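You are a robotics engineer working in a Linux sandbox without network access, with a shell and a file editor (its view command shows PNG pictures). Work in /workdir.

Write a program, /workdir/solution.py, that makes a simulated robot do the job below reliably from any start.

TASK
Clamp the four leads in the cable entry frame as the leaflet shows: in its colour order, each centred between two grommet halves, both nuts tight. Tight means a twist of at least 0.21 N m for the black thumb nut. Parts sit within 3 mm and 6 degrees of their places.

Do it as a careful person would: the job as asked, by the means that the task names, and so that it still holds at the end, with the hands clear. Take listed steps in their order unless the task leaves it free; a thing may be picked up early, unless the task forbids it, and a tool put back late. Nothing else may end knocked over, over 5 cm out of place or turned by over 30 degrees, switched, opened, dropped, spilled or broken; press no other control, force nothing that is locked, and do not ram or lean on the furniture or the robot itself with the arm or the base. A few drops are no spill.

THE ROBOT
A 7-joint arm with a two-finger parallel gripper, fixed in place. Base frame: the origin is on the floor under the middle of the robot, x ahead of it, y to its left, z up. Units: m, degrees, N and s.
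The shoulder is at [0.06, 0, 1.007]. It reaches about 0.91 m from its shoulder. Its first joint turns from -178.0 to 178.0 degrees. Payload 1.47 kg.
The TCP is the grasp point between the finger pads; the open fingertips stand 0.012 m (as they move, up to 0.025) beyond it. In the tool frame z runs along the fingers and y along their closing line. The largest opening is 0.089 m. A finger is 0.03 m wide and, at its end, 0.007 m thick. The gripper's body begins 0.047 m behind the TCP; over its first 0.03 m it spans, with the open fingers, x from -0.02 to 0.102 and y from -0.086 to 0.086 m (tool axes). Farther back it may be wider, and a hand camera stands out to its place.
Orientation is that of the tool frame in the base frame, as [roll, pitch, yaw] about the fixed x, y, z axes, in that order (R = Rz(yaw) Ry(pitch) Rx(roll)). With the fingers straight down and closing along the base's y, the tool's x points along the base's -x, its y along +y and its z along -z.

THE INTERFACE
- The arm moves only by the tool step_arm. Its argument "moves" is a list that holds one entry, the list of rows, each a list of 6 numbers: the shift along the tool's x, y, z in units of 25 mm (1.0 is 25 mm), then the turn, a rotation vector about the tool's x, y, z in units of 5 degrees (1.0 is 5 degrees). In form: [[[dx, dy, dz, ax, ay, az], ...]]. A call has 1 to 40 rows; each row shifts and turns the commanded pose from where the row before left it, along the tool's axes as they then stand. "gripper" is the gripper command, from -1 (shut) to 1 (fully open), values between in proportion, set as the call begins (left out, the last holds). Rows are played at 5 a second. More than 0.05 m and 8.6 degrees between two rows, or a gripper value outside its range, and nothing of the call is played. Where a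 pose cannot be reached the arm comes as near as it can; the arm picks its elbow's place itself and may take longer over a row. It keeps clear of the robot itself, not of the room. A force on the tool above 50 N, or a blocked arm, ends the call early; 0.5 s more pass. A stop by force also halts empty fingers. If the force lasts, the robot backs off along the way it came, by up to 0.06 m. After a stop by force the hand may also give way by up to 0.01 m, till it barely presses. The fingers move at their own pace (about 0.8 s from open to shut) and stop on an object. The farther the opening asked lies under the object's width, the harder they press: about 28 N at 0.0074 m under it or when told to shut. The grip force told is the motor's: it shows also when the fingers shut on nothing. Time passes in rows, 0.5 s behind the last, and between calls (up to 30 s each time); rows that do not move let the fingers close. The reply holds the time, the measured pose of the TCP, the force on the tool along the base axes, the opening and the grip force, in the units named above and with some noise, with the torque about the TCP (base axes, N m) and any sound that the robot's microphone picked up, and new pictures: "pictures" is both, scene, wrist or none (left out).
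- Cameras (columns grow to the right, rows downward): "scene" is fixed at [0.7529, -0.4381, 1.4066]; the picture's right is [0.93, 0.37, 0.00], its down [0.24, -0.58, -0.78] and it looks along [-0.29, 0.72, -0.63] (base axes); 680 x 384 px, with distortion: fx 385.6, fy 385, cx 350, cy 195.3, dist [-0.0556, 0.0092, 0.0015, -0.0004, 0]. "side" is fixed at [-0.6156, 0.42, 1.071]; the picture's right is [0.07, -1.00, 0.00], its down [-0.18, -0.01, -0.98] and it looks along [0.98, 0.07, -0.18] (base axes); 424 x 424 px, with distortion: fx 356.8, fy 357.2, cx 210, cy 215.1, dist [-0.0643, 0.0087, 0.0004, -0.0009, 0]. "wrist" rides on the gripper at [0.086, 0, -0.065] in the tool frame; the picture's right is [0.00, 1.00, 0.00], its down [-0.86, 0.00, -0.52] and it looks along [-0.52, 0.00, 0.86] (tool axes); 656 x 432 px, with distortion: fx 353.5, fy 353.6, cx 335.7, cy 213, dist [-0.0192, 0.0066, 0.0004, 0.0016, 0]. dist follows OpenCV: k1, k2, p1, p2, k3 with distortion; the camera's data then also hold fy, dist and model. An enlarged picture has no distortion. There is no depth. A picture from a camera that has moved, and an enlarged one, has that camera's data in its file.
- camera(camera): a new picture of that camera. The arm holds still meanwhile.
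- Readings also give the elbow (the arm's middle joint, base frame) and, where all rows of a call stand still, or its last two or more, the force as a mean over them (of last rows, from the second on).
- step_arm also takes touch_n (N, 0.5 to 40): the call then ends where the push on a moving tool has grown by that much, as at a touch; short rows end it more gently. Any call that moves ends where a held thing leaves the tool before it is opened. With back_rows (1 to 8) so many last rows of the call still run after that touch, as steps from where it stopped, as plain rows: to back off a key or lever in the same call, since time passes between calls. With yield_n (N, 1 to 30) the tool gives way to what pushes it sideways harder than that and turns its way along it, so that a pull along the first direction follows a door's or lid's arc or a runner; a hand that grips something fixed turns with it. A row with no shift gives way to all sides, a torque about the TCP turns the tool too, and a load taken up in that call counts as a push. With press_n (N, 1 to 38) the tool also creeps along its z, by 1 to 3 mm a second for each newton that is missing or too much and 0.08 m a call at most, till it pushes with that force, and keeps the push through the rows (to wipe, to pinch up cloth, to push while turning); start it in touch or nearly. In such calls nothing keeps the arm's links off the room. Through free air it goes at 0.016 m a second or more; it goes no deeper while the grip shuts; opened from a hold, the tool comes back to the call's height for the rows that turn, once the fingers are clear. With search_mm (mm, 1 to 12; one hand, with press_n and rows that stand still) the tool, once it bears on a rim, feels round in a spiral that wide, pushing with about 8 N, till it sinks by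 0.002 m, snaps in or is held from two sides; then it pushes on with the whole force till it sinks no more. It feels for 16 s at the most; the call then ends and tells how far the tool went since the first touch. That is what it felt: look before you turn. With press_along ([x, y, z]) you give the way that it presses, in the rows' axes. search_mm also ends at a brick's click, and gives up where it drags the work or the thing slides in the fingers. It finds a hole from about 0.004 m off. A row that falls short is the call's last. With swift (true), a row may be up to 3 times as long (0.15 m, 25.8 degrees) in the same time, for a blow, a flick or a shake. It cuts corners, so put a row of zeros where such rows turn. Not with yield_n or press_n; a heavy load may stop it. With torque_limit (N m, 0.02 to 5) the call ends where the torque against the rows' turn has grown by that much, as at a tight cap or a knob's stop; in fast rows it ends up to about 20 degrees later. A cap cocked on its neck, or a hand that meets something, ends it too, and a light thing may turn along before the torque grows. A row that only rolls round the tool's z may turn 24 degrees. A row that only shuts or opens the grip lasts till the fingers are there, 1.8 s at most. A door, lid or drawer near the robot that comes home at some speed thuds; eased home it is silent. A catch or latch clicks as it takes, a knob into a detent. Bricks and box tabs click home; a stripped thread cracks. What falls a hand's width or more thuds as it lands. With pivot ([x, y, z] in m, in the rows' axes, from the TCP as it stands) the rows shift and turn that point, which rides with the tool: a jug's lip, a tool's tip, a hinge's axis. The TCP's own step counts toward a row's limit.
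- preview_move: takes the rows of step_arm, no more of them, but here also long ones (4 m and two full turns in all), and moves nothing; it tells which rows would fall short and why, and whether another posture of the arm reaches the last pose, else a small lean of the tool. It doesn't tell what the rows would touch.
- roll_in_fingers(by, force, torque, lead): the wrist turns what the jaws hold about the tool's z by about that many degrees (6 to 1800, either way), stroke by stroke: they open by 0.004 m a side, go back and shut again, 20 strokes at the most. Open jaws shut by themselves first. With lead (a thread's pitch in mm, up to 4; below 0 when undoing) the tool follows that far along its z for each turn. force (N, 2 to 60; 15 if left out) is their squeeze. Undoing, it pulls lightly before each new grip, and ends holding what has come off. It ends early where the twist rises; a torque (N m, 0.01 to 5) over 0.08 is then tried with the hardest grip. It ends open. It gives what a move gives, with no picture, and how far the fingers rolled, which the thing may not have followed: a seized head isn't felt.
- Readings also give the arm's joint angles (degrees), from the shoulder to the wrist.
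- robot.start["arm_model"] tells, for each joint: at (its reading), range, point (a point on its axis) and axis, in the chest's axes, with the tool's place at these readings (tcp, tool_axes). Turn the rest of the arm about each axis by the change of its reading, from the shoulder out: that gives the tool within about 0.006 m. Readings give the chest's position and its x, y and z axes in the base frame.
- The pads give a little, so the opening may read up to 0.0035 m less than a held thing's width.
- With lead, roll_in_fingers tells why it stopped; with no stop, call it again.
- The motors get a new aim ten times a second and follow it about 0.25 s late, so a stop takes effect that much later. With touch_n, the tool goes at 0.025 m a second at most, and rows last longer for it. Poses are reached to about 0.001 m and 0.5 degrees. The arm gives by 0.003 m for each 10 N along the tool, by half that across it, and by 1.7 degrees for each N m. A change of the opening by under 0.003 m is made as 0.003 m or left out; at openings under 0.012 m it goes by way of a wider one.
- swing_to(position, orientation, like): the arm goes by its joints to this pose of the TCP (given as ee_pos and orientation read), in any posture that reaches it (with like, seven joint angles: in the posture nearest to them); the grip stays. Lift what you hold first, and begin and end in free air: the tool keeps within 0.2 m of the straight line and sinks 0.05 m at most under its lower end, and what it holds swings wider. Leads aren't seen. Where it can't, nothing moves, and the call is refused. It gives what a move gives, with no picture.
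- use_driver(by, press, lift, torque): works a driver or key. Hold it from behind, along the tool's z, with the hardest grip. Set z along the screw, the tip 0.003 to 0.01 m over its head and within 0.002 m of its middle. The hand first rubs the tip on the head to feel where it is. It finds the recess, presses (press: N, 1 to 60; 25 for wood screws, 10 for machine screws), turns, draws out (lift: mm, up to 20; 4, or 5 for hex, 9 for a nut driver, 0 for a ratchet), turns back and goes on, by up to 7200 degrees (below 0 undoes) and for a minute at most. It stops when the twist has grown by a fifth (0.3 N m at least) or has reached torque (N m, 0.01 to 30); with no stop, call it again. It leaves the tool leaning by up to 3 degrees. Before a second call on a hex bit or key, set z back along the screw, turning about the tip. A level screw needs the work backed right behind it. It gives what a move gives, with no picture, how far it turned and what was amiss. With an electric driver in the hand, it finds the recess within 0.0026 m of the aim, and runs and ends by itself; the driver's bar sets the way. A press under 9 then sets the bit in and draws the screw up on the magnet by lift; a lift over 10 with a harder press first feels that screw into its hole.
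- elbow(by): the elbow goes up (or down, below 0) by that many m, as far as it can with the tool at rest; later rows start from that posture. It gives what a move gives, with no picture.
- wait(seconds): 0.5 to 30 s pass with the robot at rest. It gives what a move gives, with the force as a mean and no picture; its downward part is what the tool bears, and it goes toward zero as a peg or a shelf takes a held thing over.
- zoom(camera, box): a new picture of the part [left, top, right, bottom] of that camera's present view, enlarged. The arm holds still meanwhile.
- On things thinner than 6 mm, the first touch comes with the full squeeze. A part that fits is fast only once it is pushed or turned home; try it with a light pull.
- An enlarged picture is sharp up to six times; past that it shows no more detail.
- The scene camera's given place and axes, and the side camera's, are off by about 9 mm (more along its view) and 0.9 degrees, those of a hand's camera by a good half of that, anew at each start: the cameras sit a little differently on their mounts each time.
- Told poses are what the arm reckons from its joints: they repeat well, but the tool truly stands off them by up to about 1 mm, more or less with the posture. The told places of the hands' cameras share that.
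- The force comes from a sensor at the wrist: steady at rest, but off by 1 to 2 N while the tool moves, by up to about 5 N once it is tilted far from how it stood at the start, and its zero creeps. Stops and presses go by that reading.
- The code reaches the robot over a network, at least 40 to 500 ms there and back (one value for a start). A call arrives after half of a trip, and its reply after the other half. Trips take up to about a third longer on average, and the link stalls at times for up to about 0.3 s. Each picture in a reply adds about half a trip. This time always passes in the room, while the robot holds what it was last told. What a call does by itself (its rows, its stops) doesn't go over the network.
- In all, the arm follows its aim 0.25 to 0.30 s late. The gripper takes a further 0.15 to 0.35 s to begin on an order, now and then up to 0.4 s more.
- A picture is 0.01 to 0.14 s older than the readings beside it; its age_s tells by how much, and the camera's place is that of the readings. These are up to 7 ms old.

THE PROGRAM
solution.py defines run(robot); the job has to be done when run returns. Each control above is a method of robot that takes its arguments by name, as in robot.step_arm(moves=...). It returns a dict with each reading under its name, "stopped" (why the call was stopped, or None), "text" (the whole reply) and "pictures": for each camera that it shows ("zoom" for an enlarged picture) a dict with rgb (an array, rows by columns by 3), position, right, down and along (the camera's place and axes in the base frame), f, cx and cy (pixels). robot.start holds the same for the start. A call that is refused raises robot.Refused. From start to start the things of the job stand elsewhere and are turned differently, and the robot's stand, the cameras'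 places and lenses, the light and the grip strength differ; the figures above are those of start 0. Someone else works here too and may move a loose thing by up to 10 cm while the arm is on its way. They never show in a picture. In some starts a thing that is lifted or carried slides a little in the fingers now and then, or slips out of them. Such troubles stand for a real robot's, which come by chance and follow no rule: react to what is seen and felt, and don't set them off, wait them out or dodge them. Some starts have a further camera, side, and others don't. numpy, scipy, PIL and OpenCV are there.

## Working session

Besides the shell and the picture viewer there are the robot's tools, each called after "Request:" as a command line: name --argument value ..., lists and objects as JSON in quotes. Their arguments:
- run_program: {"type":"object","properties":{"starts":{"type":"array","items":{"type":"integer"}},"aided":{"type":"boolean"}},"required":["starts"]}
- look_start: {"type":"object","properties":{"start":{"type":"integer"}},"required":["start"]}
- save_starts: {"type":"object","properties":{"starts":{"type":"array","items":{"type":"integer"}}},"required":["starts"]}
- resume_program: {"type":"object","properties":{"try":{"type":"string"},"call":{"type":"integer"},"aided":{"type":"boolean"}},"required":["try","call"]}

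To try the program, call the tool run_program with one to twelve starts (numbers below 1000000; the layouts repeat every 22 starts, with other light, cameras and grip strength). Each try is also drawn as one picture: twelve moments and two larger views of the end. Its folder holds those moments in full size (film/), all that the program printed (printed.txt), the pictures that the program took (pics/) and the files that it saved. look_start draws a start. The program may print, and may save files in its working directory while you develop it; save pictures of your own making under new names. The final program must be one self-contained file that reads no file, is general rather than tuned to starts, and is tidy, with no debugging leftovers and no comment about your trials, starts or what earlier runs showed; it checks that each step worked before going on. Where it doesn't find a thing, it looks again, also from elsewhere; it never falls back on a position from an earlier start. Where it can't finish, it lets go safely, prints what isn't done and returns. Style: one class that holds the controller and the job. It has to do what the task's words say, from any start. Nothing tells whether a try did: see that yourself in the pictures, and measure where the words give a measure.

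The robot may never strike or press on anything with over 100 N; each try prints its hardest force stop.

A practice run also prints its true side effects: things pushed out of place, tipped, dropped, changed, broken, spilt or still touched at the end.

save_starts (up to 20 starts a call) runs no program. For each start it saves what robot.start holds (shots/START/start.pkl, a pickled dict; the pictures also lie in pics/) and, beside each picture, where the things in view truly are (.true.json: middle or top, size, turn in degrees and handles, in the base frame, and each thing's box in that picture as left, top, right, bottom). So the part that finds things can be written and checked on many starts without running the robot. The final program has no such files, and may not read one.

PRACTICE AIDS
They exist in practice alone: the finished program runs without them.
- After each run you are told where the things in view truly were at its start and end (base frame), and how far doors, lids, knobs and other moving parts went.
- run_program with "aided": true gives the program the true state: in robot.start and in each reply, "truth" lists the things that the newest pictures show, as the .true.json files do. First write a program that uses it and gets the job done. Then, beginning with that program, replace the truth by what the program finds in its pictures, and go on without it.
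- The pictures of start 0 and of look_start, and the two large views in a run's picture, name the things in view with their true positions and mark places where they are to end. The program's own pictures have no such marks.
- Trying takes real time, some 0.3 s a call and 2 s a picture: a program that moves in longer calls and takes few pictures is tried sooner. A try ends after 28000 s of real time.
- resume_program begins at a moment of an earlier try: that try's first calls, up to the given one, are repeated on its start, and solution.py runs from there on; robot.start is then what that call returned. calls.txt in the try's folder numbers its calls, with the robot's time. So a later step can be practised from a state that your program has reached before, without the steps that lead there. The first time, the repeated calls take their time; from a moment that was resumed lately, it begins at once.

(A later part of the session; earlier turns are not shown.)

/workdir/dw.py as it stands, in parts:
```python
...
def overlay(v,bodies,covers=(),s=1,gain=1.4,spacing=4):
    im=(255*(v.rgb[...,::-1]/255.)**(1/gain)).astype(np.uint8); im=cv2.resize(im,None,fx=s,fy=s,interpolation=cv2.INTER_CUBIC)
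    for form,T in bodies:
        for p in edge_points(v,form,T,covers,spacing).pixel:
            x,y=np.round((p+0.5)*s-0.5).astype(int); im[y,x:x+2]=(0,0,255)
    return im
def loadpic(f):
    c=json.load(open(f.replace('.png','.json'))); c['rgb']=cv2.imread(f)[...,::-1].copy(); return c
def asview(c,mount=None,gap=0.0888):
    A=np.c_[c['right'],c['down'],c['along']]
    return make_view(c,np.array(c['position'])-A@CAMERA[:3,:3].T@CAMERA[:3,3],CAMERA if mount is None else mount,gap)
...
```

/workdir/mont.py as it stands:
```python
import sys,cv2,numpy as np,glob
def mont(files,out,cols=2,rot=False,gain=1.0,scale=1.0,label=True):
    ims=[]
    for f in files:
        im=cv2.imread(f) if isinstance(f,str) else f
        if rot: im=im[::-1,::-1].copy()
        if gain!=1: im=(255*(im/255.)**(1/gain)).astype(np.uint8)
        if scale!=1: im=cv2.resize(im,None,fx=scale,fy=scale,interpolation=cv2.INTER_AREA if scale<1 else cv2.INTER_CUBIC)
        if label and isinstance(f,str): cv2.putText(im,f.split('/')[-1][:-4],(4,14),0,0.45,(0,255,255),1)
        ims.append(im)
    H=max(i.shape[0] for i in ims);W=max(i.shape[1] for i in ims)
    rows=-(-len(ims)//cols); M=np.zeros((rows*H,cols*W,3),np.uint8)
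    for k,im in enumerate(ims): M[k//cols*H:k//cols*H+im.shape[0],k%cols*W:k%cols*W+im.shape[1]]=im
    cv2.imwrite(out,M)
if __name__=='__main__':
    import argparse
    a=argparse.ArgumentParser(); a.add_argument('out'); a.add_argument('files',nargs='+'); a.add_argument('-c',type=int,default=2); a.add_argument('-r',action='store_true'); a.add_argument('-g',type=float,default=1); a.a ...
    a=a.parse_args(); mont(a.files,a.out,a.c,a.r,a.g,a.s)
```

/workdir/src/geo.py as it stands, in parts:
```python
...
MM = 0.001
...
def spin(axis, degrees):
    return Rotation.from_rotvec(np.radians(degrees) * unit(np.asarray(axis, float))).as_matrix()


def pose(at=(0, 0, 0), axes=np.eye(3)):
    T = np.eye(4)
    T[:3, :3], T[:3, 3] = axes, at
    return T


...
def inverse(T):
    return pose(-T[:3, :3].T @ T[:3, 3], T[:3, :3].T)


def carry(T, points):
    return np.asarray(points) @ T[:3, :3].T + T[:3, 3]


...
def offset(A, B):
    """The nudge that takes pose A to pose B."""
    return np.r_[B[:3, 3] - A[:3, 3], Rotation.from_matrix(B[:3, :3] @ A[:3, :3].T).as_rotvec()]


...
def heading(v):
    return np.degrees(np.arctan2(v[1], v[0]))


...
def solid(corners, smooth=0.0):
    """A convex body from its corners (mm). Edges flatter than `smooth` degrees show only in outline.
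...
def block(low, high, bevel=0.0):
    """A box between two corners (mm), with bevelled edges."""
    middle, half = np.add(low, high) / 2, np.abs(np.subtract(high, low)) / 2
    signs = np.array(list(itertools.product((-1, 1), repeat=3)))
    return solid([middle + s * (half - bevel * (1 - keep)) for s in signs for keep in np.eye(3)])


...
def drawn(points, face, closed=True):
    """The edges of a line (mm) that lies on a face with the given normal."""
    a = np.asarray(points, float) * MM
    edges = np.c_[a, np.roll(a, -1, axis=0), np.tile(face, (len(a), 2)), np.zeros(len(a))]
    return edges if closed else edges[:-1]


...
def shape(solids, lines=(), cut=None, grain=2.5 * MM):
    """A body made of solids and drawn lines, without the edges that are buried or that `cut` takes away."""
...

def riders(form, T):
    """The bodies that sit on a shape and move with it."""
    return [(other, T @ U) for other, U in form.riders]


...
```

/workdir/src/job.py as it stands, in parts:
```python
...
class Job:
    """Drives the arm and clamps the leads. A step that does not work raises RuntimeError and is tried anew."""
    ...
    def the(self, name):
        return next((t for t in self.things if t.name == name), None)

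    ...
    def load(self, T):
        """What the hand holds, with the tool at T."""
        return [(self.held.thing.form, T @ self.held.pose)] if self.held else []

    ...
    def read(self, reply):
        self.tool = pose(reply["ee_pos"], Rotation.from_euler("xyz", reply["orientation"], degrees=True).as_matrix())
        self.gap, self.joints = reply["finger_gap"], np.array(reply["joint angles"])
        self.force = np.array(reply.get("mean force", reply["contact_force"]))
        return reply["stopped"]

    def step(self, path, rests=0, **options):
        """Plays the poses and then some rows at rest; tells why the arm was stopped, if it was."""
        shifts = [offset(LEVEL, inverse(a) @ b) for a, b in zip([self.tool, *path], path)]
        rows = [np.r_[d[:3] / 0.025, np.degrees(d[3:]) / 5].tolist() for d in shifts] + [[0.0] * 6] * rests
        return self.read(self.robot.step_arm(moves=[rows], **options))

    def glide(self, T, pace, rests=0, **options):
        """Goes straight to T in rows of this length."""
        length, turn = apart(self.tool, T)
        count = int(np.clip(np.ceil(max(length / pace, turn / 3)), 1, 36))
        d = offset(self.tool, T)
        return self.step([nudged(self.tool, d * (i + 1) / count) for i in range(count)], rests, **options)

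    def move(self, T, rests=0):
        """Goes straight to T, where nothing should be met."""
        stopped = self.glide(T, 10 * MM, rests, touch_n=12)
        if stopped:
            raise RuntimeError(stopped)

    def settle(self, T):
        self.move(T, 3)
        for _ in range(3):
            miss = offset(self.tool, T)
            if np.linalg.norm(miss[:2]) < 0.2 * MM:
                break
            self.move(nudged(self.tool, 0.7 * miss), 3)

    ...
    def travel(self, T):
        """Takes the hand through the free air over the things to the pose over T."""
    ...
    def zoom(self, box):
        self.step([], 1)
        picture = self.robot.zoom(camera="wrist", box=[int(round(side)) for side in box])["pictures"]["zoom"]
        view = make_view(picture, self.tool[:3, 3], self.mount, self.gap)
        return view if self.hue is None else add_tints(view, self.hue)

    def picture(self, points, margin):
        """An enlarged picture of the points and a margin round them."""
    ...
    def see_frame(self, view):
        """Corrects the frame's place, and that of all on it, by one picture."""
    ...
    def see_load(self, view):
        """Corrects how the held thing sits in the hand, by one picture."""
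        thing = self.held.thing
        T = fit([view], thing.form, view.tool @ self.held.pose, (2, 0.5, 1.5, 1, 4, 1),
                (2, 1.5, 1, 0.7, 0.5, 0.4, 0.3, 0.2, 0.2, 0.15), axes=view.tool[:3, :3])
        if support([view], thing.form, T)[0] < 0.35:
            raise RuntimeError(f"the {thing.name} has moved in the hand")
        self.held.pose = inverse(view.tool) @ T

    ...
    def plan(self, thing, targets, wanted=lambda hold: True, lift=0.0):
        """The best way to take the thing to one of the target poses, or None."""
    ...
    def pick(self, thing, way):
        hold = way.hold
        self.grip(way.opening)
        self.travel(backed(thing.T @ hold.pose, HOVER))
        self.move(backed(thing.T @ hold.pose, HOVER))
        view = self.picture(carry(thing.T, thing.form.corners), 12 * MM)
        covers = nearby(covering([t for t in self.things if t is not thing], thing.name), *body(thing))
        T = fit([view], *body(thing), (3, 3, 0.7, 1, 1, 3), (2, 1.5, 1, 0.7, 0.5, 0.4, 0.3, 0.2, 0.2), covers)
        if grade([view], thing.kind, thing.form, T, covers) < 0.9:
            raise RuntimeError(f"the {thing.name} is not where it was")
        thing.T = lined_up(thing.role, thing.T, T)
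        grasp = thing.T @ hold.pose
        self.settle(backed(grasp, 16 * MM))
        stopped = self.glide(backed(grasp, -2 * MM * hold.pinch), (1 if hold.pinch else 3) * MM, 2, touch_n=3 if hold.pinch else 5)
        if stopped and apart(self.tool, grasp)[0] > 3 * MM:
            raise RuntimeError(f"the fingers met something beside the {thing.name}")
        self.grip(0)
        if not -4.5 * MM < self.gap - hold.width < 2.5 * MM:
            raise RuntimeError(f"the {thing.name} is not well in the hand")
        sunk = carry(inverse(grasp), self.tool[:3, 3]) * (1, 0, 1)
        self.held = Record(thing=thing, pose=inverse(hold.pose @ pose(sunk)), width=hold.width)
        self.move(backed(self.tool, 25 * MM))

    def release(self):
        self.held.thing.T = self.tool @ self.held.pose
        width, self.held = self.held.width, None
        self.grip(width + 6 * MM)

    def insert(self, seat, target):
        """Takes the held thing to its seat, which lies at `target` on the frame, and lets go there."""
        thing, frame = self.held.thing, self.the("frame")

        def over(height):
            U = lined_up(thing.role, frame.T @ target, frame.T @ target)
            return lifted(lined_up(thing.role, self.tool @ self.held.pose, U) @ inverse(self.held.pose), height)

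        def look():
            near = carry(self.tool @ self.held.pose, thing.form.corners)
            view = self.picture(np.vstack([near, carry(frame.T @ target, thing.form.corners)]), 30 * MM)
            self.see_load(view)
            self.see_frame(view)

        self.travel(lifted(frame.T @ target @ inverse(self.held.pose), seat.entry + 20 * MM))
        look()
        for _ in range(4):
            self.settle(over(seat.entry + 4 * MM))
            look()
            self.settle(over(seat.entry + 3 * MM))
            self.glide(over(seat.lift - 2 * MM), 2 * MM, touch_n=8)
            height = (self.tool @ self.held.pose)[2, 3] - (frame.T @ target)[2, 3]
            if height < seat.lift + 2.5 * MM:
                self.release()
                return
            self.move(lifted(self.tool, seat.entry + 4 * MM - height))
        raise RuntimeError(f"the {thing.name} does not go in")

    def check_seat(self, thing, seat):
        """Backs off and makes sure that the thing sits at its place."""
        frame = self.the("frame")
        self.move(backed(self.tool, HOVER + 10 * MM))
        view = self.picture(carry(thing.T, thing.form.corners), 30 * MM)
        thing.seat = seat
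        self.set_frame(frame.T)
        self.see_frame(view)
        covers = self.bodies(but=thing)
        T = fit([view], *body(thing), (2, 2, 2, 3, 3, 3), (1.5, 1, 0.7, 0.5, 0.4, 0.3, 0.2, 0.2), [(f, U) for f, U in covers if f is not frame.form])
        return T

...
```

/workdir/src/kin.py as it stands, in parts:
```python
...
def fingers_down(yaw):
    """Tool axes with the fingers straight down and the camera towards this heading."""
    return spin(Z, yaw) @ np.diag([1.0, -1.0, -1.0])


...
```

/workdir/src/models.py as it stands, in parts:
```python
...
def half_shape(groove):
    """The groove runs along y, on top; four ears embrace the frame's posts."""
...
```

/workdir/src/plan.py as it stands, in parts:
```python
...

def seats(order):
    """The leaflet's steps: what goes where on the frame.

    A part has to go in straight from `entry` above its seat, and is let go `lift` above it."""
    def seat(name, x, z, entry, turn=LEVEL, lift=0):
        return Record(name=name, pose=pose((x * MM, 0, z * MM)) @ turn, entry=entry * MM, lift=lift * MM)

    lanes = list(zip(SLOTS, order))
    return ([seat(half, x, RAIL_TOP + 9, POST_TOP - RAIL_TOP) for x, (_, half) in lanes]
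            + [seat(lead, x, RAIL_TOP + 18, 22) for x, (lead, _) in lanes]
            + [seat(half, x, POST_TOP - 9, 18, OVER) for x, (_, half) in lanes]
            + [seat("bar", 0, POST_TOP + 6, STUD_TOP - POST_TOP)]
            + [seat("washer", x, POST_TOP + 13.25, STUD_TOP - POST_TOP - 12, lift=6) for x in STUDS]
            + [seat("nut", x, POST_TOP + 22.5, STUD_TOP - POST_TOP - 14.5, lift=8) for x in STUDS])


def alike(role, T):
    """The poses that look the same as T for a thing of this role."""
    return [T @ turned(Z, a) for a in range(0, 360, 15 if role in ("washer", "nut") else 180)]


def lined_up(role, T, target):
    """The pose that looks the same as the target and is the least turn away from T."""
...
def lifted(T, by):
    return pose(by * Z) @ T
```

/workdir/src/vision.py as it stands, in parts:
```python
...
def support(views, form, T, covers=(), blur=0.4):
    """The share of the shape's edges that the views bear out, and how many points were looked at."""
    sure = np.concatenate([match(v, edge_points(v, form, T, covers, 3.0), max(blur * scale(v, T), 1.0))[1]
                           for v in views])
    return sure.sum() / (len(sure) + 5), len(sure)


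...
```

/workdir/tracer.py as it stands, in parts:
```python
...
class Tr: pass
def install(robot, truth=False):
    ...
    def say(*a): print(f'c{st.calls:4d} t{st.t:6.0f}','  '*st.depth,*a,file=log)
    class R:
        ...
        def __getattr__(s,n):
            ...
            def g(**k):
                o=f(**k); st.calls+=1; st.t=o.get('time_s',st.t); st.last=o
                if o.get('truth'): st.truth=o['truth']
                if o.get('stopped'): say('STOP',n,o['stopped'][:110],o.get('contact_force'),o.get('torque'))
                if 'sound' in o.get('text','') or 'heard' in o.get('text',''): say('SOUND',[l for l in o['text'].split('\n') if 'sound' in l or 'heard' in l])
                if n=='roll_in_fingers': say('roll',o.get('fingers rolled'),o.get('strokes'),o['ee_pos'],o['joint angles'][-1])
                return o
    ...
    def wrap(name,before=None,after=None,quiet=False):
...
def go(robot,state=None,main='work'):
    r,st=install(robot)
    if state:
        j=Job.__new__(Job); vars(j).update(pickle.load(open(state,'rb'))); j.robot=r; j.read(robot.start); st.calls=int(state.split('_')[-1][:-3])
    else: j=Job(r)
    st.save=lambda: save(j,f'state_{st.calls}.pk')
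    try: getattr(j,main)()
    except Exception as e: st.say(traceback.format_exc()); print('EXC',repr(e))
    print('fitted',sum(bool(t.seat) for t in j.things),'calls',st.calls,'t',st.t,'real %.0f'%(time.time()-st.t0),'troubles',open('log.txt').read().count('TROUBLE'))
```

View /workdir/tmp/m.png

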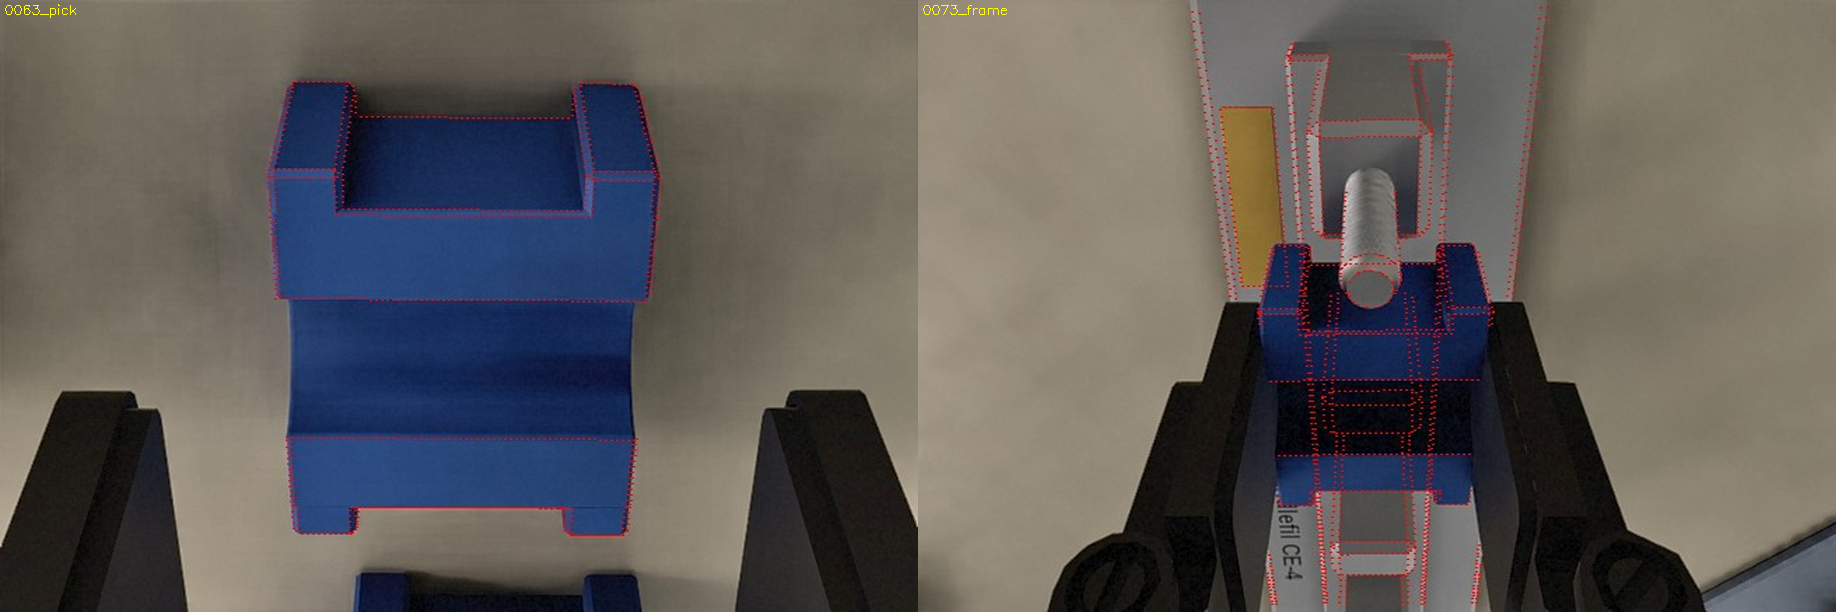

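```bash
cd /workdir; python3 - <<'E'
import json,glob
f=glob.glob('shots/6/pics/*scene.true.json')[0]; t=json.load(open(f)); t=t if isinstance(t,list) else t['things']
for x in t: print({k:v for k,v in x.items() if k not in('box',)})
E
```

```text
{'name': 'cable entry frame', 'centre': [0.327, 0.493, 0.782], 'size': [0.25, 0.076, 0.084], 'yaw': 68.0, 'tilt': 0, 'foot_top_z': [0.74, 0.824]}
{'name': 'orange sample lead', 'centre': [0.131, 0.605, 0.765], 'size': [0.021, 0.172, 0.021], 'yaw': -45.0, 'tilt': 0, 'foot_top_z': [0.755, 0.776]}
{'name': 'blue grommet half', 'centre': [0.236, 0.324, 0.749], 'size': [0.043, 0.034, 0.018], 'yaw': 174.0, 'tilt': 0, 'foot_top_z': [0.74, 0.758]}
{'name': 'blue grommet half', 'centre': [0.588, 0.11, 0.749], 'size': [0.043, 0.034, 0.018], 'yaw': -57.0, 'tilt': 180, 'foot_top_z': [0.74, 0.758]}
{'name': 'yellow sample lead', 'centre': [0.166, 0.569, 0.763], 'size': [0.016, 0.172, 0.016], 'yaw': -45.0, 'tilt': 0, 'foot_top_z': [0.755, 0.771]}
{'name': 'black grommet half', 'centre': [0.42, 0.144, 0.749], 'size': [0.043, 0.034, 0.018], 'yaw': -24.0, 'tilt': 0, 'foot_top_z': [0.74, 0.758]}
{'name': 'black grommet half', 'centre': [0.484, 0.021, 0.749], 'size': [0.043, 0.034, 0.018], 'yaw': -77.0, 'tilt': 180, 'foot_top_z': [0.74, 0.758]}
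{'name': 'green sample lead', 'centre': [0.058, 0.779, 0.751], 'size': [0.021, 0.172, 0.021], 'yaw': -40.0, 'tilt': 152, 'foot_top_z': [0.737, 0.765]}
{'name': 'blue grommet half', 'centre': [0.68, 0.029, 0.749], 'size': [0.043, 0.034, 0.018], 'yaw': -176.0, 'tilt': 0, 'foot_top_z': [0.74, 0.758]}
{'name': 'blue grommet half', 'centre': [0.441, 0.338, 0.749], 'size': [0.043, 0.034, 0.018], 'yaw': -67.0, 'tilt': 180, 'foot_top_z': [0.74, 0.758]}
{'name': 'white sample lead', 'centre': [0.095, 0.64, 0.763], 'size': [0.016, 0.172, 0.016], 'yaw': -45.0, 'tilt': 0, 'foot_top_z': [0.755, 0.771]}
{'name': 'black grommet half', 'centre': [0.569, -0.055, 0.749], 'size': [0.043, 0.034, 0.018], 'yaw': 100.0, 'tilt': 0, 'foot_top_z': [0.74, 0.758]}
{'name': 'black grommet half', 'centre': [0.307, 0.221, 0.749], 'size': [0.043, 0.034, 0.018], 'yaw': -71.0, 'tilt': 180, 'foot_top_z': [0.74, 0.758]}
{'name': 'clamp bar', 'centre': [0.537, 0.358, 0.756], 'size': [0.224, 0.03, 0.012], 'yaw': -46.0, 'tilt': 5, 'foot_top_z': [0.74, 0.772]}
{'name': 'brass washer', 'centre': [0.507, 0.281, 0.756], 'size': [0.021, 0.021, 0.002], 'yaw': -137.0, 'tilt': 0, 'foot_top_z': [0.755, 0.757]}
{'name': 'brass washer', 'centre': [0.548, 0.263, 0.747], 'size': [0.021, 0.021, 0.002], 'yaw': -141.0, 'tilt': 0, 'foot_top_z': [0.746, 0.748]}
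```

```bash
cd /workdir; ls runs/018_start1/pics | grep png | tr '\n' ' '; cat > t_h.py <<'E'
from dw import *
D='runs/018_start1/'; S=pickle.load(open(D+'state_45.pk','rb')); fs=sorted(glob.glob(D+'pics/*zoom.png'))
def hs(sy,sx=1):
    f=half_shape(8.2); k=np.array([sx,sy,1]); 
    ears = [block(np.multiply((a * 16.6, b * 10.6, -9),k), np.multiply((a * 21.5, b * 17, 9),k), 0.6) for a in SIDES for b in SIDES]
    lines = [drawn(np.multiply([(a * 8.2, -17, 9), (a * 8.2, 17, 9)],k), Z, False) for a in SIDES]
    return shape([block(np.multiply((-17.6, -17, -9),k), np.multiply((17.6, 17, 9),k), 0.4)] + ears, lines,cut=lambda p: np.hypot(p[:, 0], p[:, 2] - 9) < 8.2)
for f,gap,z in ((fs[-6],.046,0.03+.0215),(fs[-5],.0328,.0225),(fs[-4],.0328,.0225)):
    v=asview(loadpic(f),S['mount'],gap)
    for sy in (1,0.985,0.97,0.955):
        form=hs(sy); T=v.tool@pose((0,0,z))@OVER
        T=fit([v],form,T,(2,1,2,1,2,1),(2,1.5,1,.7,.5,.4,.3,.2,.2,.15,.1,.1,.1),axes=v.tool[:3,:3])
        print(f[-12:],sy,(carry(inverse(v.tool),T[:3,3])/MM).round(2),'%.3f %d'%support([v],form,T,blur=0.1))
v=asview(loadpic(fs[-4]),S['mount'],.0328); form=hs(1); T=fit([v],form,v.tool@pose((0,0,z))@OVER,(2,1,2,1,2,1),(2,1.5,1,.7,.5,.4,.3,.2,.2,.15,.1,.1,.1),axes=v.tool[:3,:3])
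cv2.imwrite('tmp/m.png',overlay(v,[(form,T)],s=4,gain=2.2,spacing=3)[620:1600,850:1800])
E
python3 t_h.py
```

```text
000_scene.png 000_side.png 000_wrist.png 005_zoom.png 007_zoom.png 011_zoom.png 014_zoom.png 018_zoom.png 021_zoom.png 025_zoom.png 029_zoom.png 032_zoom.png 036_zoom.png 039_zoom.png 043_zoom.png 047_zoom.png 051_zoom.png 055_zoom.png 058_zoom.png 062_zoom.png 068_zoom.png 083_zoom.png 090_zoom.png 105_zoom.png 116_zoom.png 126_zoom.png 068_zoom.png 1 [ 0.28  0.11 52.4 ] 0.631 1082
068_zoom.png 0.985 [ 1.01  0.1  51.48] 0.581 1057
068_zoom.png 0.97 [ 2.29  0.09 50.01] 0.536 1019
068_zoom.png 0.955 [ 3.41  0.13 48.71] 0.511 1024
083_zoom.png 1 [-1.56  0.03 23.77] 0.623 466
083_zoom.png 0.985 [-1.11  0.01 23.35] 0.647 469
083_zoom.png 0.97 [-0.42 -0.01 22.71] 0.648 503
083_zoom.png 0.955 [ 0.11 -0.02 22.21] 0.628 518
090_zoom.png 1 [-1.74  0.01 23.85] 0.588 506
090_zoom.png 0.985 [-1.14  0.01 23.31] 0.612 509
090_zoom.png 0.97 [-0.46 -0.01 22.69] 0.618 540
090_zoom.png 0.955 [ 0.28  0.   22.02] 0.600 565
```

View /workdir/tmp/m.png

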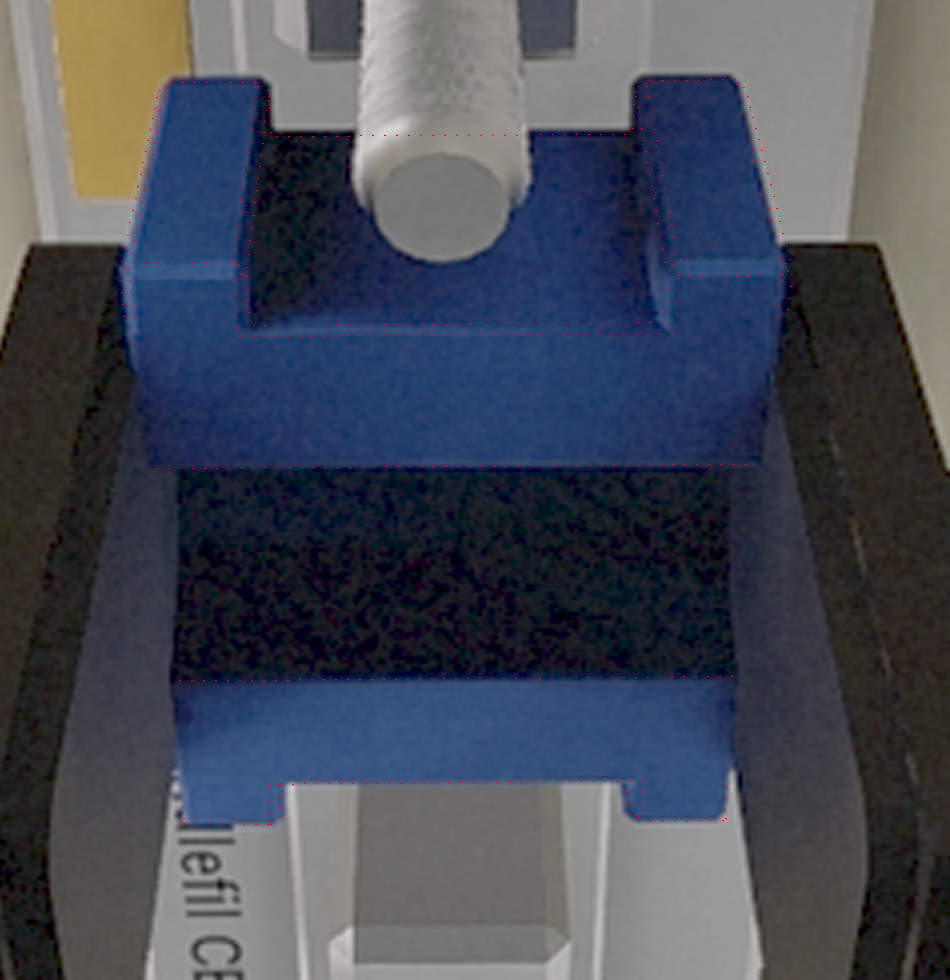

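```bash
cd /workdir; cp solution.py sol_trace.py; cat > solution.py <<'E'
import sys; sys.path.insert(0,'/workdir')
from dw import *
def run(robot):
    j=Job(robot); j.bench=0.74; f=open('log.txt','w')
    def err(T): d=offset(T,j.tool); B=spin(Z,heading(T[:3,3]-[.06,0,0])); return '%5.1f%5.1f%5.1f%5.1f'%(*(B.T@d[:3]/MM),np.degrees(d[5]))
    for a,r,yaw in ((45,.45,0),(30,.68,60),(60,.55,-100)):
        T=pose(np.array([.06,0,.92])+spin(Z,a)@[r,0,0],fingers_down(a+yaw))
        j.travel(lifted(T,.04)); print('swing',err(lifted(T,.04)),file=f)
        j.settle(T); print('settle',err(T),file=f); S=j.tool
        o=[]
        for i in range(1,7):
            j.step([lifted(j.tool,-2*MM)],0,touch_n=8); o.append(err(lifted(S,-2*MM*i)))
        for i in range(3): j.step([],3); o.append(err(lifted(S,-12*MM)))
        print('open steps','|'.join(o),file=f)
        j.move(lifted(T,.03)); o=[]
        for h in (20,14,10,7,4,2,0,-2,-4):
            j.glide(lifted(T,h*MM),2*MM,0,touch_n=8); o.append(err(lifted(T,h*MM)))
        print('closed norest','|'.join(o),file=f)
        j.move(lifted(T,.03)); o=[]
        for h in (20,14,10,7,4,2,0,-2,-4):
            j.glide(lifted(T,h*MM),2*MM,2,touch_n=8); o.append(err(lifted(T,h*MM)))
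        print('closed rest2 ','|'.join(o),file=f)
        S=j.tool; o=[]
        for dx in (0.3,0.3,0.3,-0.3,-0.3,-0.3,-0.3):
            j.step([pose(spin(Z,a)@[dx*MM,dx*MM,0])@j.tool],2,touch_n=8); o.append(err(S))
        print('lateral .3   ','|'.join(o),file=f)
    f.close()
E
```

```text
(no output)
```

Request:
run_program --starts '[1]'

```text
start 1: the program ran to its end; ended at 177 s after 120 calls; force stops 0; side effects: none; picture: runs/019_start1/film.png
truly, at the start (base frame, m): 
truly, at the end (base frame, m):
```

```bash
cd /workdir; cat runs/019_start1/log.txt
```

```text
swing   0.7  0.3 -0.2  0.2
settle   0.2  0.4 -0.1  0.2
open steps  -0.1 -0.2 -0.3  0.0| -0.6 -0.8 -0.2  0.0| -0.1 -0.4 -0.5  0.1| -0.4 -0.8  0.5  0.0| -0.4 -0.8  0.2  0.0| -0.1 -1.0  0.5  0.0| -0.1 -1.0  0.6  0.0| -0.2 -0.9  0.6  0.0| -0.2 -0.9  0.6  0.0
closed norest   0.0  0.4 -1.0 -0.2| -0.2 -0.6  0.2  0.2|  0.3 -0.0  0.0  0.3| -0.3  0.4 -0.1 -0.2|  0.1 -0.0  0.2 -0.3|  0.1  0.1  0.0  0.3| -0.1 -0.2 -0.4  0.2|  0.1 -0.2  0.7 -0.2|  0.3  0.1  0.0 -0.2
closed rest2   -0.6  0.1 -0.5 -0.2|  0.0 -0.1 -0.2  0.2|  0.0 -0.0 -0.2 -0.3|  0.5  0.1  1.0  0.2| -0.2  0.6 -0.3  0.2| -0.4 -0.8 -0.4 -0.3| -0.2  0.4  0.6  0.2|  0.1  0.4 -0.6 -0.3|  0.3 -0.0  0.3  0.2
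lateral .3      0.1 -0.1  0.0  0.0|  0.1 -0.1  0.0  0.0|  0.6  0.8  0.2  0.0|  0.6  0.8  0.2  0.0|  0.0  0.1  0.2  0.0| -0.1  0.2  0.2  0.0| -0.8 -0.8 -0.1  0.0
swing   0.1 -0.2 -0.4 -0.1
settle   0.5  0.2  0.0 -0.2
open steps  -0.0  0.1 -0.2  0.0|  0.0  0.2 -0.3  0.0|  0.0  0.2 -0.4  0.0|  0.0  0.2 -0.5  0.0|  0.1  0.1  0.4  0.0|  0.1  0.2  0.2  0.0|  0.1  0.2  0.3  0.0|  0.1  0.2  0.3  0.0|  0.1  0.2  0.3  0.0
closed norest   0.2 -0.1 -0.3  0.3| -0.9  0.3  0.4 -0.2|  0.1 -0.1 -0.7 -0.2|  0.4 -0.1  0.1  0.3|  0.2 -0.0  0.9 -0.2|  0.0 -0.6 -0.5  0.3| -0.3  1.0  0.5 -0.2|  0.4 -0.3 -0.6 -0.2| -0.5  0.4 -0.3  0.3
closed rest2    0.3 -0.1 -0.1  0.3| -0.1  0.4  0.2 -0.2| -0.5 -0.6  0.0 -0.2|  0.1  0.4  0.2  0.3| -0.1 -0.3  0.2 -0.2|  0.2  0.3  0.1  0.1|  0.3  0.4 -0.3  0.1| -0.3 -0.4  0.4  0.1| -0.4 -0.3  0.2  0.1
lateral .3      0.4  0.7 -1.1  0.0|  0.4  0.7 -0.8  0.0|  1.2  0.6 -0.7  0.0|  1.2  0.7 -0.8  0.0|  1.2  0.7 -0.8  0.0|  0.5 -0.1 -0.5  0.0|  0.5 -0.1 -0.5  0.0
swing  -0.2  0.2  0.1  0.2
settle  -0.0 -0.1  0.2 -0.3
open steps  -0.2  0.1  0.0  0.0| -0.1 -0.1  0.1  0.0| -0.2  0.3 -0.1  0.0|  0.0  0.0 -0.1  0.0|  0.1 -0.2 -0.1  0.0|  0.0  0.0 -0.4  0.0|  0.1 -0.0 -0.1  0.0|  0.1 -0.0 -0.1  0.0|  0.1 -0.0 -0.1  0.0
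closed norest   0.1  0.3 -0.4 -0.3|  0.0 -0.1  0.0  0.2|  0.1 -0.0 -1.0  0.2| -0.5 -0.4 -0.1 -0.3|  0.4  0.5  1.1  0.2| -0.4 -0.1 -1.0 -0.3| -0.4 -0.1  0.3  0.2|  0.4 -0.1  0.0  0.2|  0.4 -0.1  0.1 -0.3
closed rest2   -0.3 -0.3 -0.3  0.0|  0.1 -0.3  0.5  0.0| -0.3  0.7 -0.5 -0.0|  0.6 -0.0  0.2  0.0| -0.2 -0.6  0.1  0.0| -0.2  0.5 -0.3 -0.1| -0.2  0.7 -0.2 -0.1|  0.2 -0.2  0.7 -0.1|  0.3 -0.3 -0.3 -0.1
lateral .3      0.0  0.0  0.1  0.0|  0.0  0.0  0.1  0.0|  0.7  0.4  0.1  0.0|  0.7  0.4  0.1  0.0|  0.1 -0.0  0.3  0.0|  0.2  0.0  0.2  0.0|  0.2  0.0  0.2  0.0
```

```bash
cd /workdir; python3 - <<'E'
s=open('src/geo.py').read()
s=s.replace('''def riders(form, T):''','''def squeezed(form, axis, ratio):
    """The shape, shortened a little along one of its own axes."""
    k = 1 + (ratio - 1) * np.abs(axis)
    solids = [solid(s.corners * k / MM) for s in form.solids]
    return Record(**{**vars(form), "solids": solids, "edges": form.edges * np.r_[k, k, np.ones(7)]})


def riders(form, T):''')
open('src/geo.py','w').write(s)
s=open('src/job.py').read()
s=s.replace("return [(self.held.thing.form, T @ self.held.pose)] if self.held else []","return [(self.held.form, T @ self.held.pose)] if self.held else []")
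s=s.replace("""        T = fit([view], thing.form, view.tool @ self.held.pose, (2,""","""        T = fit([view], self.held.form, view.tool @ self.held.pose, (2,""")
s=s.replace("if support([view], thing.form, T)[0] < 0.35:","if support([view], self.held.form, T)[0] < 0.35:")
s=s.replace("""        self.held = Record(thing=thing, pose=inverse(hold.pose @ pose(sunk)), width=hold.width)""","""        form = squeezed(thing.form, hold.pose[:3, 1], (self.gap + 0.2 * MM) / hold.width) if thing.role == "half" else thing.form
        self.held = Record(thing=thing, form=form, pose=inverse(hold.pose @ pose(sunk)), width=hold.width)""")
open('src/job.py','w').write(s)
E
cat > solution.py <<'E'
import sys; sys.path.insert(0,'/workdir')
import tracer
from dw import *
def insert(self,seat,target):
    thing, frame = self.held.thing, self.the("frame"); f=open('exp.txt','w',buffering=1)
    def over(height,dx=0,dy=0): return lifted(frame.T@pose((dx*MM,dy*MM,0)) @ target @ inverse(self.held.pose), height)
    def look():
        near = carry(self.tool @ self.held.pose, thing.form.corners)
        view = self.picture(np.vstack([near, carry(frame.T @ target, thing.form.corners)]), 30 * MM)
        self.see_load(view); self.see_frame(view)
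    def rel(): return ((carry(inverse(frame.T),(self.tool@self.held.pose)[:3,3])-target[:3,3])/MM).round(1)
    self.travel(over(seat.entry + 20 * MM)); look()
    for mode in ('touch','yield'):
      for dx,dy in ((0,0),(.8,0),(-.8,0),(1.6,0),(-1.6,0),(0,1),(0,-1.8)):
        self.settle(over(seat.entry+4*MM)); F0=frame.T; look(); moved=offset(F0,frame.T)
        self.settle(over(seat.entry+2*MM,dx,dy)); a=rel()
        if mode=='touch': s=self.glide(lifted(self.tool,-16*MM),1.5*MM,touch_n=14)
        else: s=self.glide(lifted(self.tool,-16*MM),1.5*MM,2,touch_n=20,yield_n=2)
        print(mode,dx,dy,'framemoved',(moved[:2]/MM).round(1),'from',a,'to',rel(),self.force,(s or '')[:18],file=f)
        self.glide(lifted(self.tool,seat.entry+5*MM-rel()[2]*MM),4*MM)
    raise RuntimeError('end')
Job.insert=insert
def run(robot):
    tracer.go(robot,'/workdir/runs/018_start1/state_45.pk')
E
```

```text
(no output)
```

Request:
resume_program --try "018_start1" --call 45

```text
start 1: the program ran to its end; ended at 276 s after 136 calls; force stops 0; side effects: ef low0 is still touched; picture: runs/020_start1/film.png
truly, at the start (base frame, m): 
truly, at the end (base frame, m): 
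EXC RuntimeError('the frame is not where it was')
fitted 0 calls 181 t 275.1 real 208 troubles 1
```

```bash
cd /workdir; d=$(ls -d runs/* | tail -1); cat $d/exp.txt; grep -E "load|picked" $d/log.txt | cut -c1-150 | head -8
```

```text
touch 0 0 framemoved [-0.1  0.2] from [-0.1  0.5 37.9] to [-0.   0.1 21.5] [ 0.4 -0.3 -0.2] 
touch 0.8 0 framemoved [ 0.  -0.3] from [ 0.8  0.1 38.9] to [ 0.4 -0.3 22.3] [0.2 0.5 0.2] 
touch -0.8 0 framemoved [-0.1  0.3] from [-0.9  0.1 38.2] to [-0.3  0.4 34. ] [-0.3 -0.9  0.2] stopped in row 10:
touch 1.6 0 framemoved [-0.  -0.2] from [ 0.9  0.6 38.2] to [ 0.6 -0.  21.8] [0.8 2.3 1.5] 
touch -1.6 0 framemoved [-0.3 -0.8] from [-1.8  0.2 37.9] to [-1.7  0.5 35.1] [ 0.  -0.9  0.4] stopped in row 8: 
touch 0 1 framemoved [-0.2  0.2] from [ 0.3  1.2 38.2] to [ 0.1  0.8 34.2] [ 0.  -0.5  0.4] stopped in row 9: 
touch 0 -1.8 framemoved [0.4 0.1] from [-0.3 -1.4 38.1] to [-0.  -0.7 34.1] [ 0.5 -0.8  1. ] stopped in row 9: 
yield 0 0 framemoved [-0.2 -0.1] from [ 0.  -0.1 39. ] to [-0.1 -0.2 21.5] [ 0.46 -0.51 -0.01] 
yield 0.8 0 framemoved [-0.2 -0.1] from [ 0.5  0.7 37.8] to [ 0.6  0.2 21.3] [0.6  0.19 0.31] 
yield -0.8 0 framemoved [ 0.2 -0.1] from [-1.  -0.1 37.8] to [ 0.8 -1.3 30.4] [4.01 2.4  3.53] 
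c  63 t    95    picked d -0.25 -0.09 0.15 0.22 -0.12 0.04 gap 32.8 sunk -0.58 0.00 0.10 0.00 0.00 0.00 F [ 0.  -0.2 -0.1]
c  67 t   103    load d 0.39 0.01 0.23 -0.09 -0.12 0.04 s0.69 n487
c  73 t   112    load d 0.03 0.01 0.01 0.13 0.10 0.01 s0.68 n542
c  82 t   126    load d -0.14 0.01 0.06 -0.08 -0.03 -0.08 s0.70 n537
c  91 t   140    load d 0.03 -0.01 0.01 0.01 -0.00 0.05 s0.69 n540
c 101 t   154    load d -0.01 -0.01 -0.01 0.01 0.00 -0.03 s0.69 n540
c 113 t   173    load d 0.02 -0.02 -0.09 0.20 -0.09 0.06 s0.68 n540
c 125 t   190    load d 0.03 0.02 -0.01 -0.13 0.03 -0.08 s0.70 n542
```

```bash
cd /workdir; tail -32 runs/020_start1/log.txt | cut -c1-200 | head -16; ls runs/020_start1/pics | tail -4; python3 mont.py tmp/m.png $(ls runs/020_start1/pics/*zoom.png | tail -2)
```

```text
c 169 t   257    frame d 0.06 0.16 0.06 0.02 0.00 0.04 z 0.07 s0.68 n1223
c 181 t   275    load d 2.45 -0.03 -2.19 -0.07 1.44 -0.03 s0.66 n619
c 181 t   275    TROUBLE see_frame the frame is not where it was
c 181 t   275  Traceback (most recent call last):
  File "/workdir/tracer.py", line 48, in go
    try: getattr(j,main)()
         ~~~~~~~~~~~~~~~^^
  File "/workdir/src/job.py", line 436, in work
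    self.fit_part(seat, 0)
    ~~~~~~~~~~~~~^^^^^^^^^
  File "/workdir/tracer.py", line 29, in g
    try: r=f(j,*a,**k)
           ~^^^^^^^^^^
  File "/workdir/src/job.py", line 426, in fit_part
    self.insert(seat, inverse(frame.T) @ way.target)
    ~~~~~~~~~~~^^^^^^^^^^^^^^^^^^^^^^^^^^^^^^^^^^^^^
201_zoom.json
201_zoom.png
214_zoom.json
214_zoom.png
```

View /workdir/tmp/m.png

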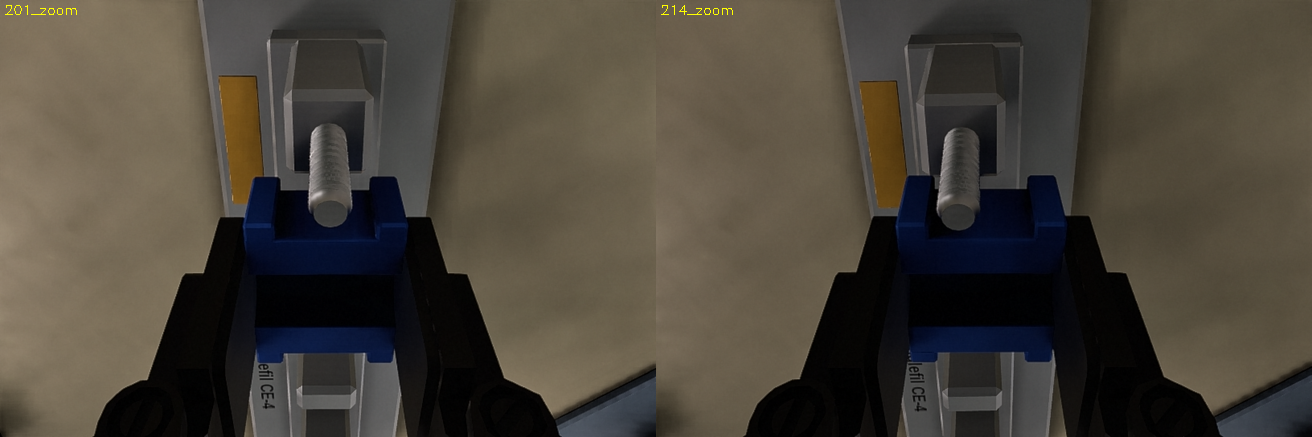

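```bash
cd /workdir; python3 - <<'E'
s=open('solution.py').read()
a=s.index("    for mode in"); b=s.index("    raise Runtime")
s=s[:a]+'''    for dx,dy in ((-.9,0),(1.6,0),(-1.6,0),(0,1.3),(0,-1.8),(-1.2,1.2),(1.4,-1.4),(2.2,0)):
        self.settle(over(seat.entry+4*MM)); F0=frame.T; look(); moved=offset(F0,frame.T)
        self.move(over(seat.entry+2*MM,dx,dy),2); o=[rel()]
        for k in range(6):
            s=self.glide(lifted(self.tool,(22-rel()[2])*MM),1.5*MM,touch_n=10); o.append(rel())
            if not s: break
        print(dx,dy,'framemoved',(moved[:2]/MM).round(1),*o,self.force,file=f)
        self.glide(lifted(self.tool,seat.entry+5*MM-rel()[2]*MM),4*MM)
'''+s[b:]
open('solution.py','w').write(s)
E
```

```text
(no output)
```

Request:
resume_program --try "018_start1" --call 45

```text
start 1: the program ran to its end; ended at 259 s after 123 calls; force stops 0; side effects: ef low0 is still touched; picture: runs/021_start1/film.png
truly, at the start (base frame, m): 
truly, at the end (base frame, m): 
EXC RuntimeError('end')
fitted 0 calls 168 t 259.3 real 226 troubles 1
```

```bash
cd /workdir; d=$(ls -d runs/* | tail -1); cat $d/exp.txt; grep -E "load|picked" $d/log.txt | cut -c1-150 | head -12
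```

```text
-0.9 0 framemoved [-0.1  0.2] [-1.  -0.1 37.4] [-0.8 -0.  34.1] [-0.9  0.  34.1] [-0.5 -0.3 33.7] [-0.7 -0.2 33.9] [-0.5 -0.2 33.7] [-0.6  0.  33.8] [-0.2 -0.5  0.8]
1.6 0 framemoved [-0.1  0.1] [ 2.   0.1 38. ] [ 0.8  0.5 34. ] [ 0.7  0.4 33.9] [ 0.7  0.5 33.9] [ 0.7  0.5 33.9] [ 1.   0.4 34.1] [ 0.9  0.6 34. ] [-0.4  0.6  1.1]
-1.6 0 framemoved [ 0.1 -0.1] [-1.5  0.  37.7] [-1.4  0.1 34.7] [-1.2 -0.4 34.5] [-1.1 -0.1 34.5] [-0.8  0.1 34.1] [-0.8  0.1 34.1] [-0.8  0.3 34. ] [ 0.1 -0.4  0.5]
0 1.3 framemoved [-0.2 -0.1] [ 0.   2.3 38.2] [ 0.2  1.7 35.1] [ 0.3  1.7 35.1] [ 0.2  1.6 35.1] [ 0.2  1.6 35. ] [ 0.2  1.4 34.8] [ 0.5  1.3 34.7] [-0.3 -0.9  0.6]
0 -1.8 framemoved [0.1 0.4] [-0.1 -1.8 37.5] [-0.1 -0.7 34.2] [ 0.1 -1.  34.5] [-0.1 -0.7 34.1] [ 0.2 -0.9 34.5] [-0.  -0.7 34.1] [ 0.2 -1.  34.4] [ 2.5 -0.8  2. ]
-1.2 1.2 framemoved [ 0.  -0.4] [-0.5  1.5 38.1] [-0.7  1.8 35.6] [-0.8  1.9 35.6] [-1.   1.8 35.5] [-1.2  1.7 35.4] [-1.2  1.6 35.4] [-1.3  1.5 35.2] [ 0.1 -0.7  0.4]
1.4 -1.4 framemoved [-0.1  0. ] [ 1.6 -1.7 38.4] [ 0.5 -0.3 23.1] [2.6 1.4 1.9]
2.2 0 framemoved [-1.1 -0.6] [ 1.9  0.1 38.1] [ 1.6  0.9 37.6] [ 1.5  0.8 37.5] [ 1.9  0.1 37.3] [ 1.5  0.4 37.3] [ 1.6  0.4 37.3] [ 1.2  0.5 37.3] [ 0.6 -0.4  0.7]
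c  63 t    95    picked d -0.10 0.17 -0.37 0.19 -0.21 0.03 gap 32.8 sunk 0.53 0.00 0.09 0.00 0.00 0.00 F [ 0.1 -0.2 -0.1]
c  67 t   102    load d -0.08 -0.01 -0.10 0.16 0.32 0.03 s0.69 n494
c  73 t   112    load d -0.10 0.02 0.09 0.05 -0.14 0.03 s0.68 n535
c  84 t   128    load d 0.05 0.02 -0.09 -0.05 0.28 -0.05 s0.70 n544
c  98 t   150    load d -0.06 0.00 0.05 0.06 -0.27 0.03 s0.69 n539
c 112 t   171    load d 0.01 -0.04 -0.04 -0.03 0.13 -0.05 s0.69 n543
c 126 t   193    load d 0.00 0.03 -0.03 0.05 -0.19 0.04 s0.68 n540
c 137 t   210    load d 0.01 0.01 -0.05 0.07 0.16 -0.04 s0.70 n543
c 151 t   231    load d -0.14 -0.02 0.05 0.08 -0.36 0.08 s0.68 n543
c 160 t   245    load d 2.41 -0.02 -2.14 -0.03 1.37 -0.04 s0.67 n618
```

```bash
cd /workdir; cp sol_trace.py solution.py; python3 - <<'E'
s=open('src/job.py').read()
s=s.replace('''        return [(self.held.form, T @ self.held.pose)] if self.held else []
''','''        if not self.held:
            return []
        form = self.held.thing.form
        if self.held.thing.role == "half":
            form = squeezed(form, self.held.hold.pose[:3, 1], min(1, (self.gap + 0.2 * MM) / self.held.hold.width))
        return [(form, T @ self.held.pose)]
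''')
s=s.replace("""        T = fit([view], self.held.form, view.tool @ self.held.pose, (2,""","""        (form, T), = self.load(view.tool)
        T = fit([view], form, T, (2,""")
s=s.replace("if support([view], self.held.form, T)[0] < 0.35:","if support([view], form, T)[0] < 0.35:")
s=s.replace("""        form = squeezed(thing.form, hold.pose[:3, 1], (self.gap + 0.2 * MM) / hold.width) if thing.role == "half" else thing.form
        self.held = Record(thing=thing, form=form, pose=inverse(hold.pose @ pose(sunk)), width=hold.width)""","""        self.held = Record(thing=thing, hold=hold, pose=inverse(hold.pose @ pose(sunk)))""")
s=s.replace("width, self.held = self.held.width, None","width, self.held = self.held.hold.width, None")
a=s.index("    def insert("); b=s.index("    def check_seat(")
s=s[:a]+'''    def insert(self, seat, target):
        """Takes the held thing to its seat, which lies at `target` on the frame, and lets go there."""
        thing, frame = self.held.thing, self.the("frame")

        def over(height, aside=(0, 0)):
            U = frame.T @ pose(np.r_[aside, 0] * MM) @ target
            return lifted(lined_up(thing.role, self.tool @ self.held.pose, U) @ inverse(self.held.pose), height)

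        def look():
            near = carry(self.tool @ self.held.pose, thing.form.corners)
            view = self.picture(np.vstack([near, carry(frame.T @ target, thing.form.corners)]), 30 * MM)
            self.see_load(view)
            self.see_frame(view)

        self.travel(lifted(frame.T @ target @ inverse(self.held.pose), seat.entry + 20 * MM))
        look()
        for asides in ([(0, 0)] * 3, [(0, 0), (0.5, 0), (-0.5, 0), (0, 0.6), (0, -0.6)],
                       [(0, 0), (1, 0), (-1, 0), (0, 1.1), (0, -1.1)]):
            self.move(over(seat.entry + 5 * MM))
            look()
            height = seat.entry + MM
            for aside in asides:
                self.settle(over(min(height, seat.entry) + 1.5 * MM, aside))
                self.glide(lifted(self.tool, seat.lift - seat.press - self.height_over(frame.T @ target)), 1.5 * MM,
                           touch_n=seat.touch)
                height = self.height_over(frame.T @ target)
                if height < seat.lift + 1.5 * MM:
                    self.release()
                    return
        raise RuntimeError(f"the {thing.name} does not go in")

    def height_over(self, T):
        return (self.tool @ self.held.pose)[2, 3] - T[2, 3]

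'''+s[b:]
open('src/job.py','w').write(s)
s=open('src/plan.py').read()
a=s.index("def seats("); b=s.index("def alike(")
s=s[:a]+'''def seats(order):
    """The leaflet's steps: what goes where on the frame.

    A part has to go in straight from `entry` above its seat. It is aimed `press` deeper than where it is let go,
    which is `lift` above its seat, and stops at a push of `touch` N."""
    def seat(name, x, z, entry, touch, press=0.0, lift=0.0, turn=LEVEL):
        return Record(name=name, pose=pose((x * MM, 0, z * MM)) @ turn, entry=entry * MM, touch=touch,
                      press=press * MM, lift=lift * MM)

    lanes = list(zip(SLOTS, order))
    return ([seat(half, x, RAIL_TOP + 9, POST_TOP - RAIL_TOP, 9, press=1.5) for x, (_, half) in lanes]
            + [seat(lead, x, RAIL_TOP + 18, 8, 3) for x, (lead, _) in lanes]
            + [seat(half, x, POST_TOP - 9, 18, 9, press=1.5, turn=OVER) for x, (_, half) in lanes]
            + [seat("bar", 0, POST_TOP + 6, STUD_TOP - POST_TOP, 4)]
            + [seat("washer", x, POST_TOP + 13.25, STUD_TOP - POST_TOP - 12, 3, lift=6) for x in STUDS]
            + [seat("nut", x, POST_TOP + 22.5, STUD_TOP - POST_TOP - 14.5, 5, press=2, lift=8) for x in STUDS])


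'''+s[b:]
open('src/plan.py','w').write(s)
s=open('tracer.py').read()
s=s.replace("say('STOP',n,o['stopped'][:110],o.get('contact_force'),o.get('torque'))","say('STOP',n,o['stopped'].replace('the force on the tool changed by as much as was asked','touch').split('; the commanded')[0][:130])")
s=s.replace("st.say(traceback.format_exc()); print","open('exc.txt','w').write(traceback.format_exc()); print")
open('tracer.py','w').write(s)
s=open('hooks.py').read()
s+='''    def a_h(j,h,b,T):
        r=carry(inverse(j.the('frame').T),(j.tool@j.held.pose)[:3,3])-carry(inverse(j.the('frame').T),T[:3,3]); say('  at',(r/MM).round(1))
    wrap('height_over',None,a_h,True)
'''
open('hooks.py','w').write(s)
E
```

```text
(no output)
```

Request:
run_program --starts '[1]'

```text
start 1: the program ran to its end; ended at 633 s after 385 calls; force stops 0; side effects: none; picture: runs/022_start1/film.png
truly, at the start (base frame, m): 
truly, at the end (base frame, m): 
EXC RuntimeError('stopped in row 9: the held thing left the tool; the commanded pose is now the measured one')
fitted 10 calls 385 t 632.5 real 625 troubles 1
```

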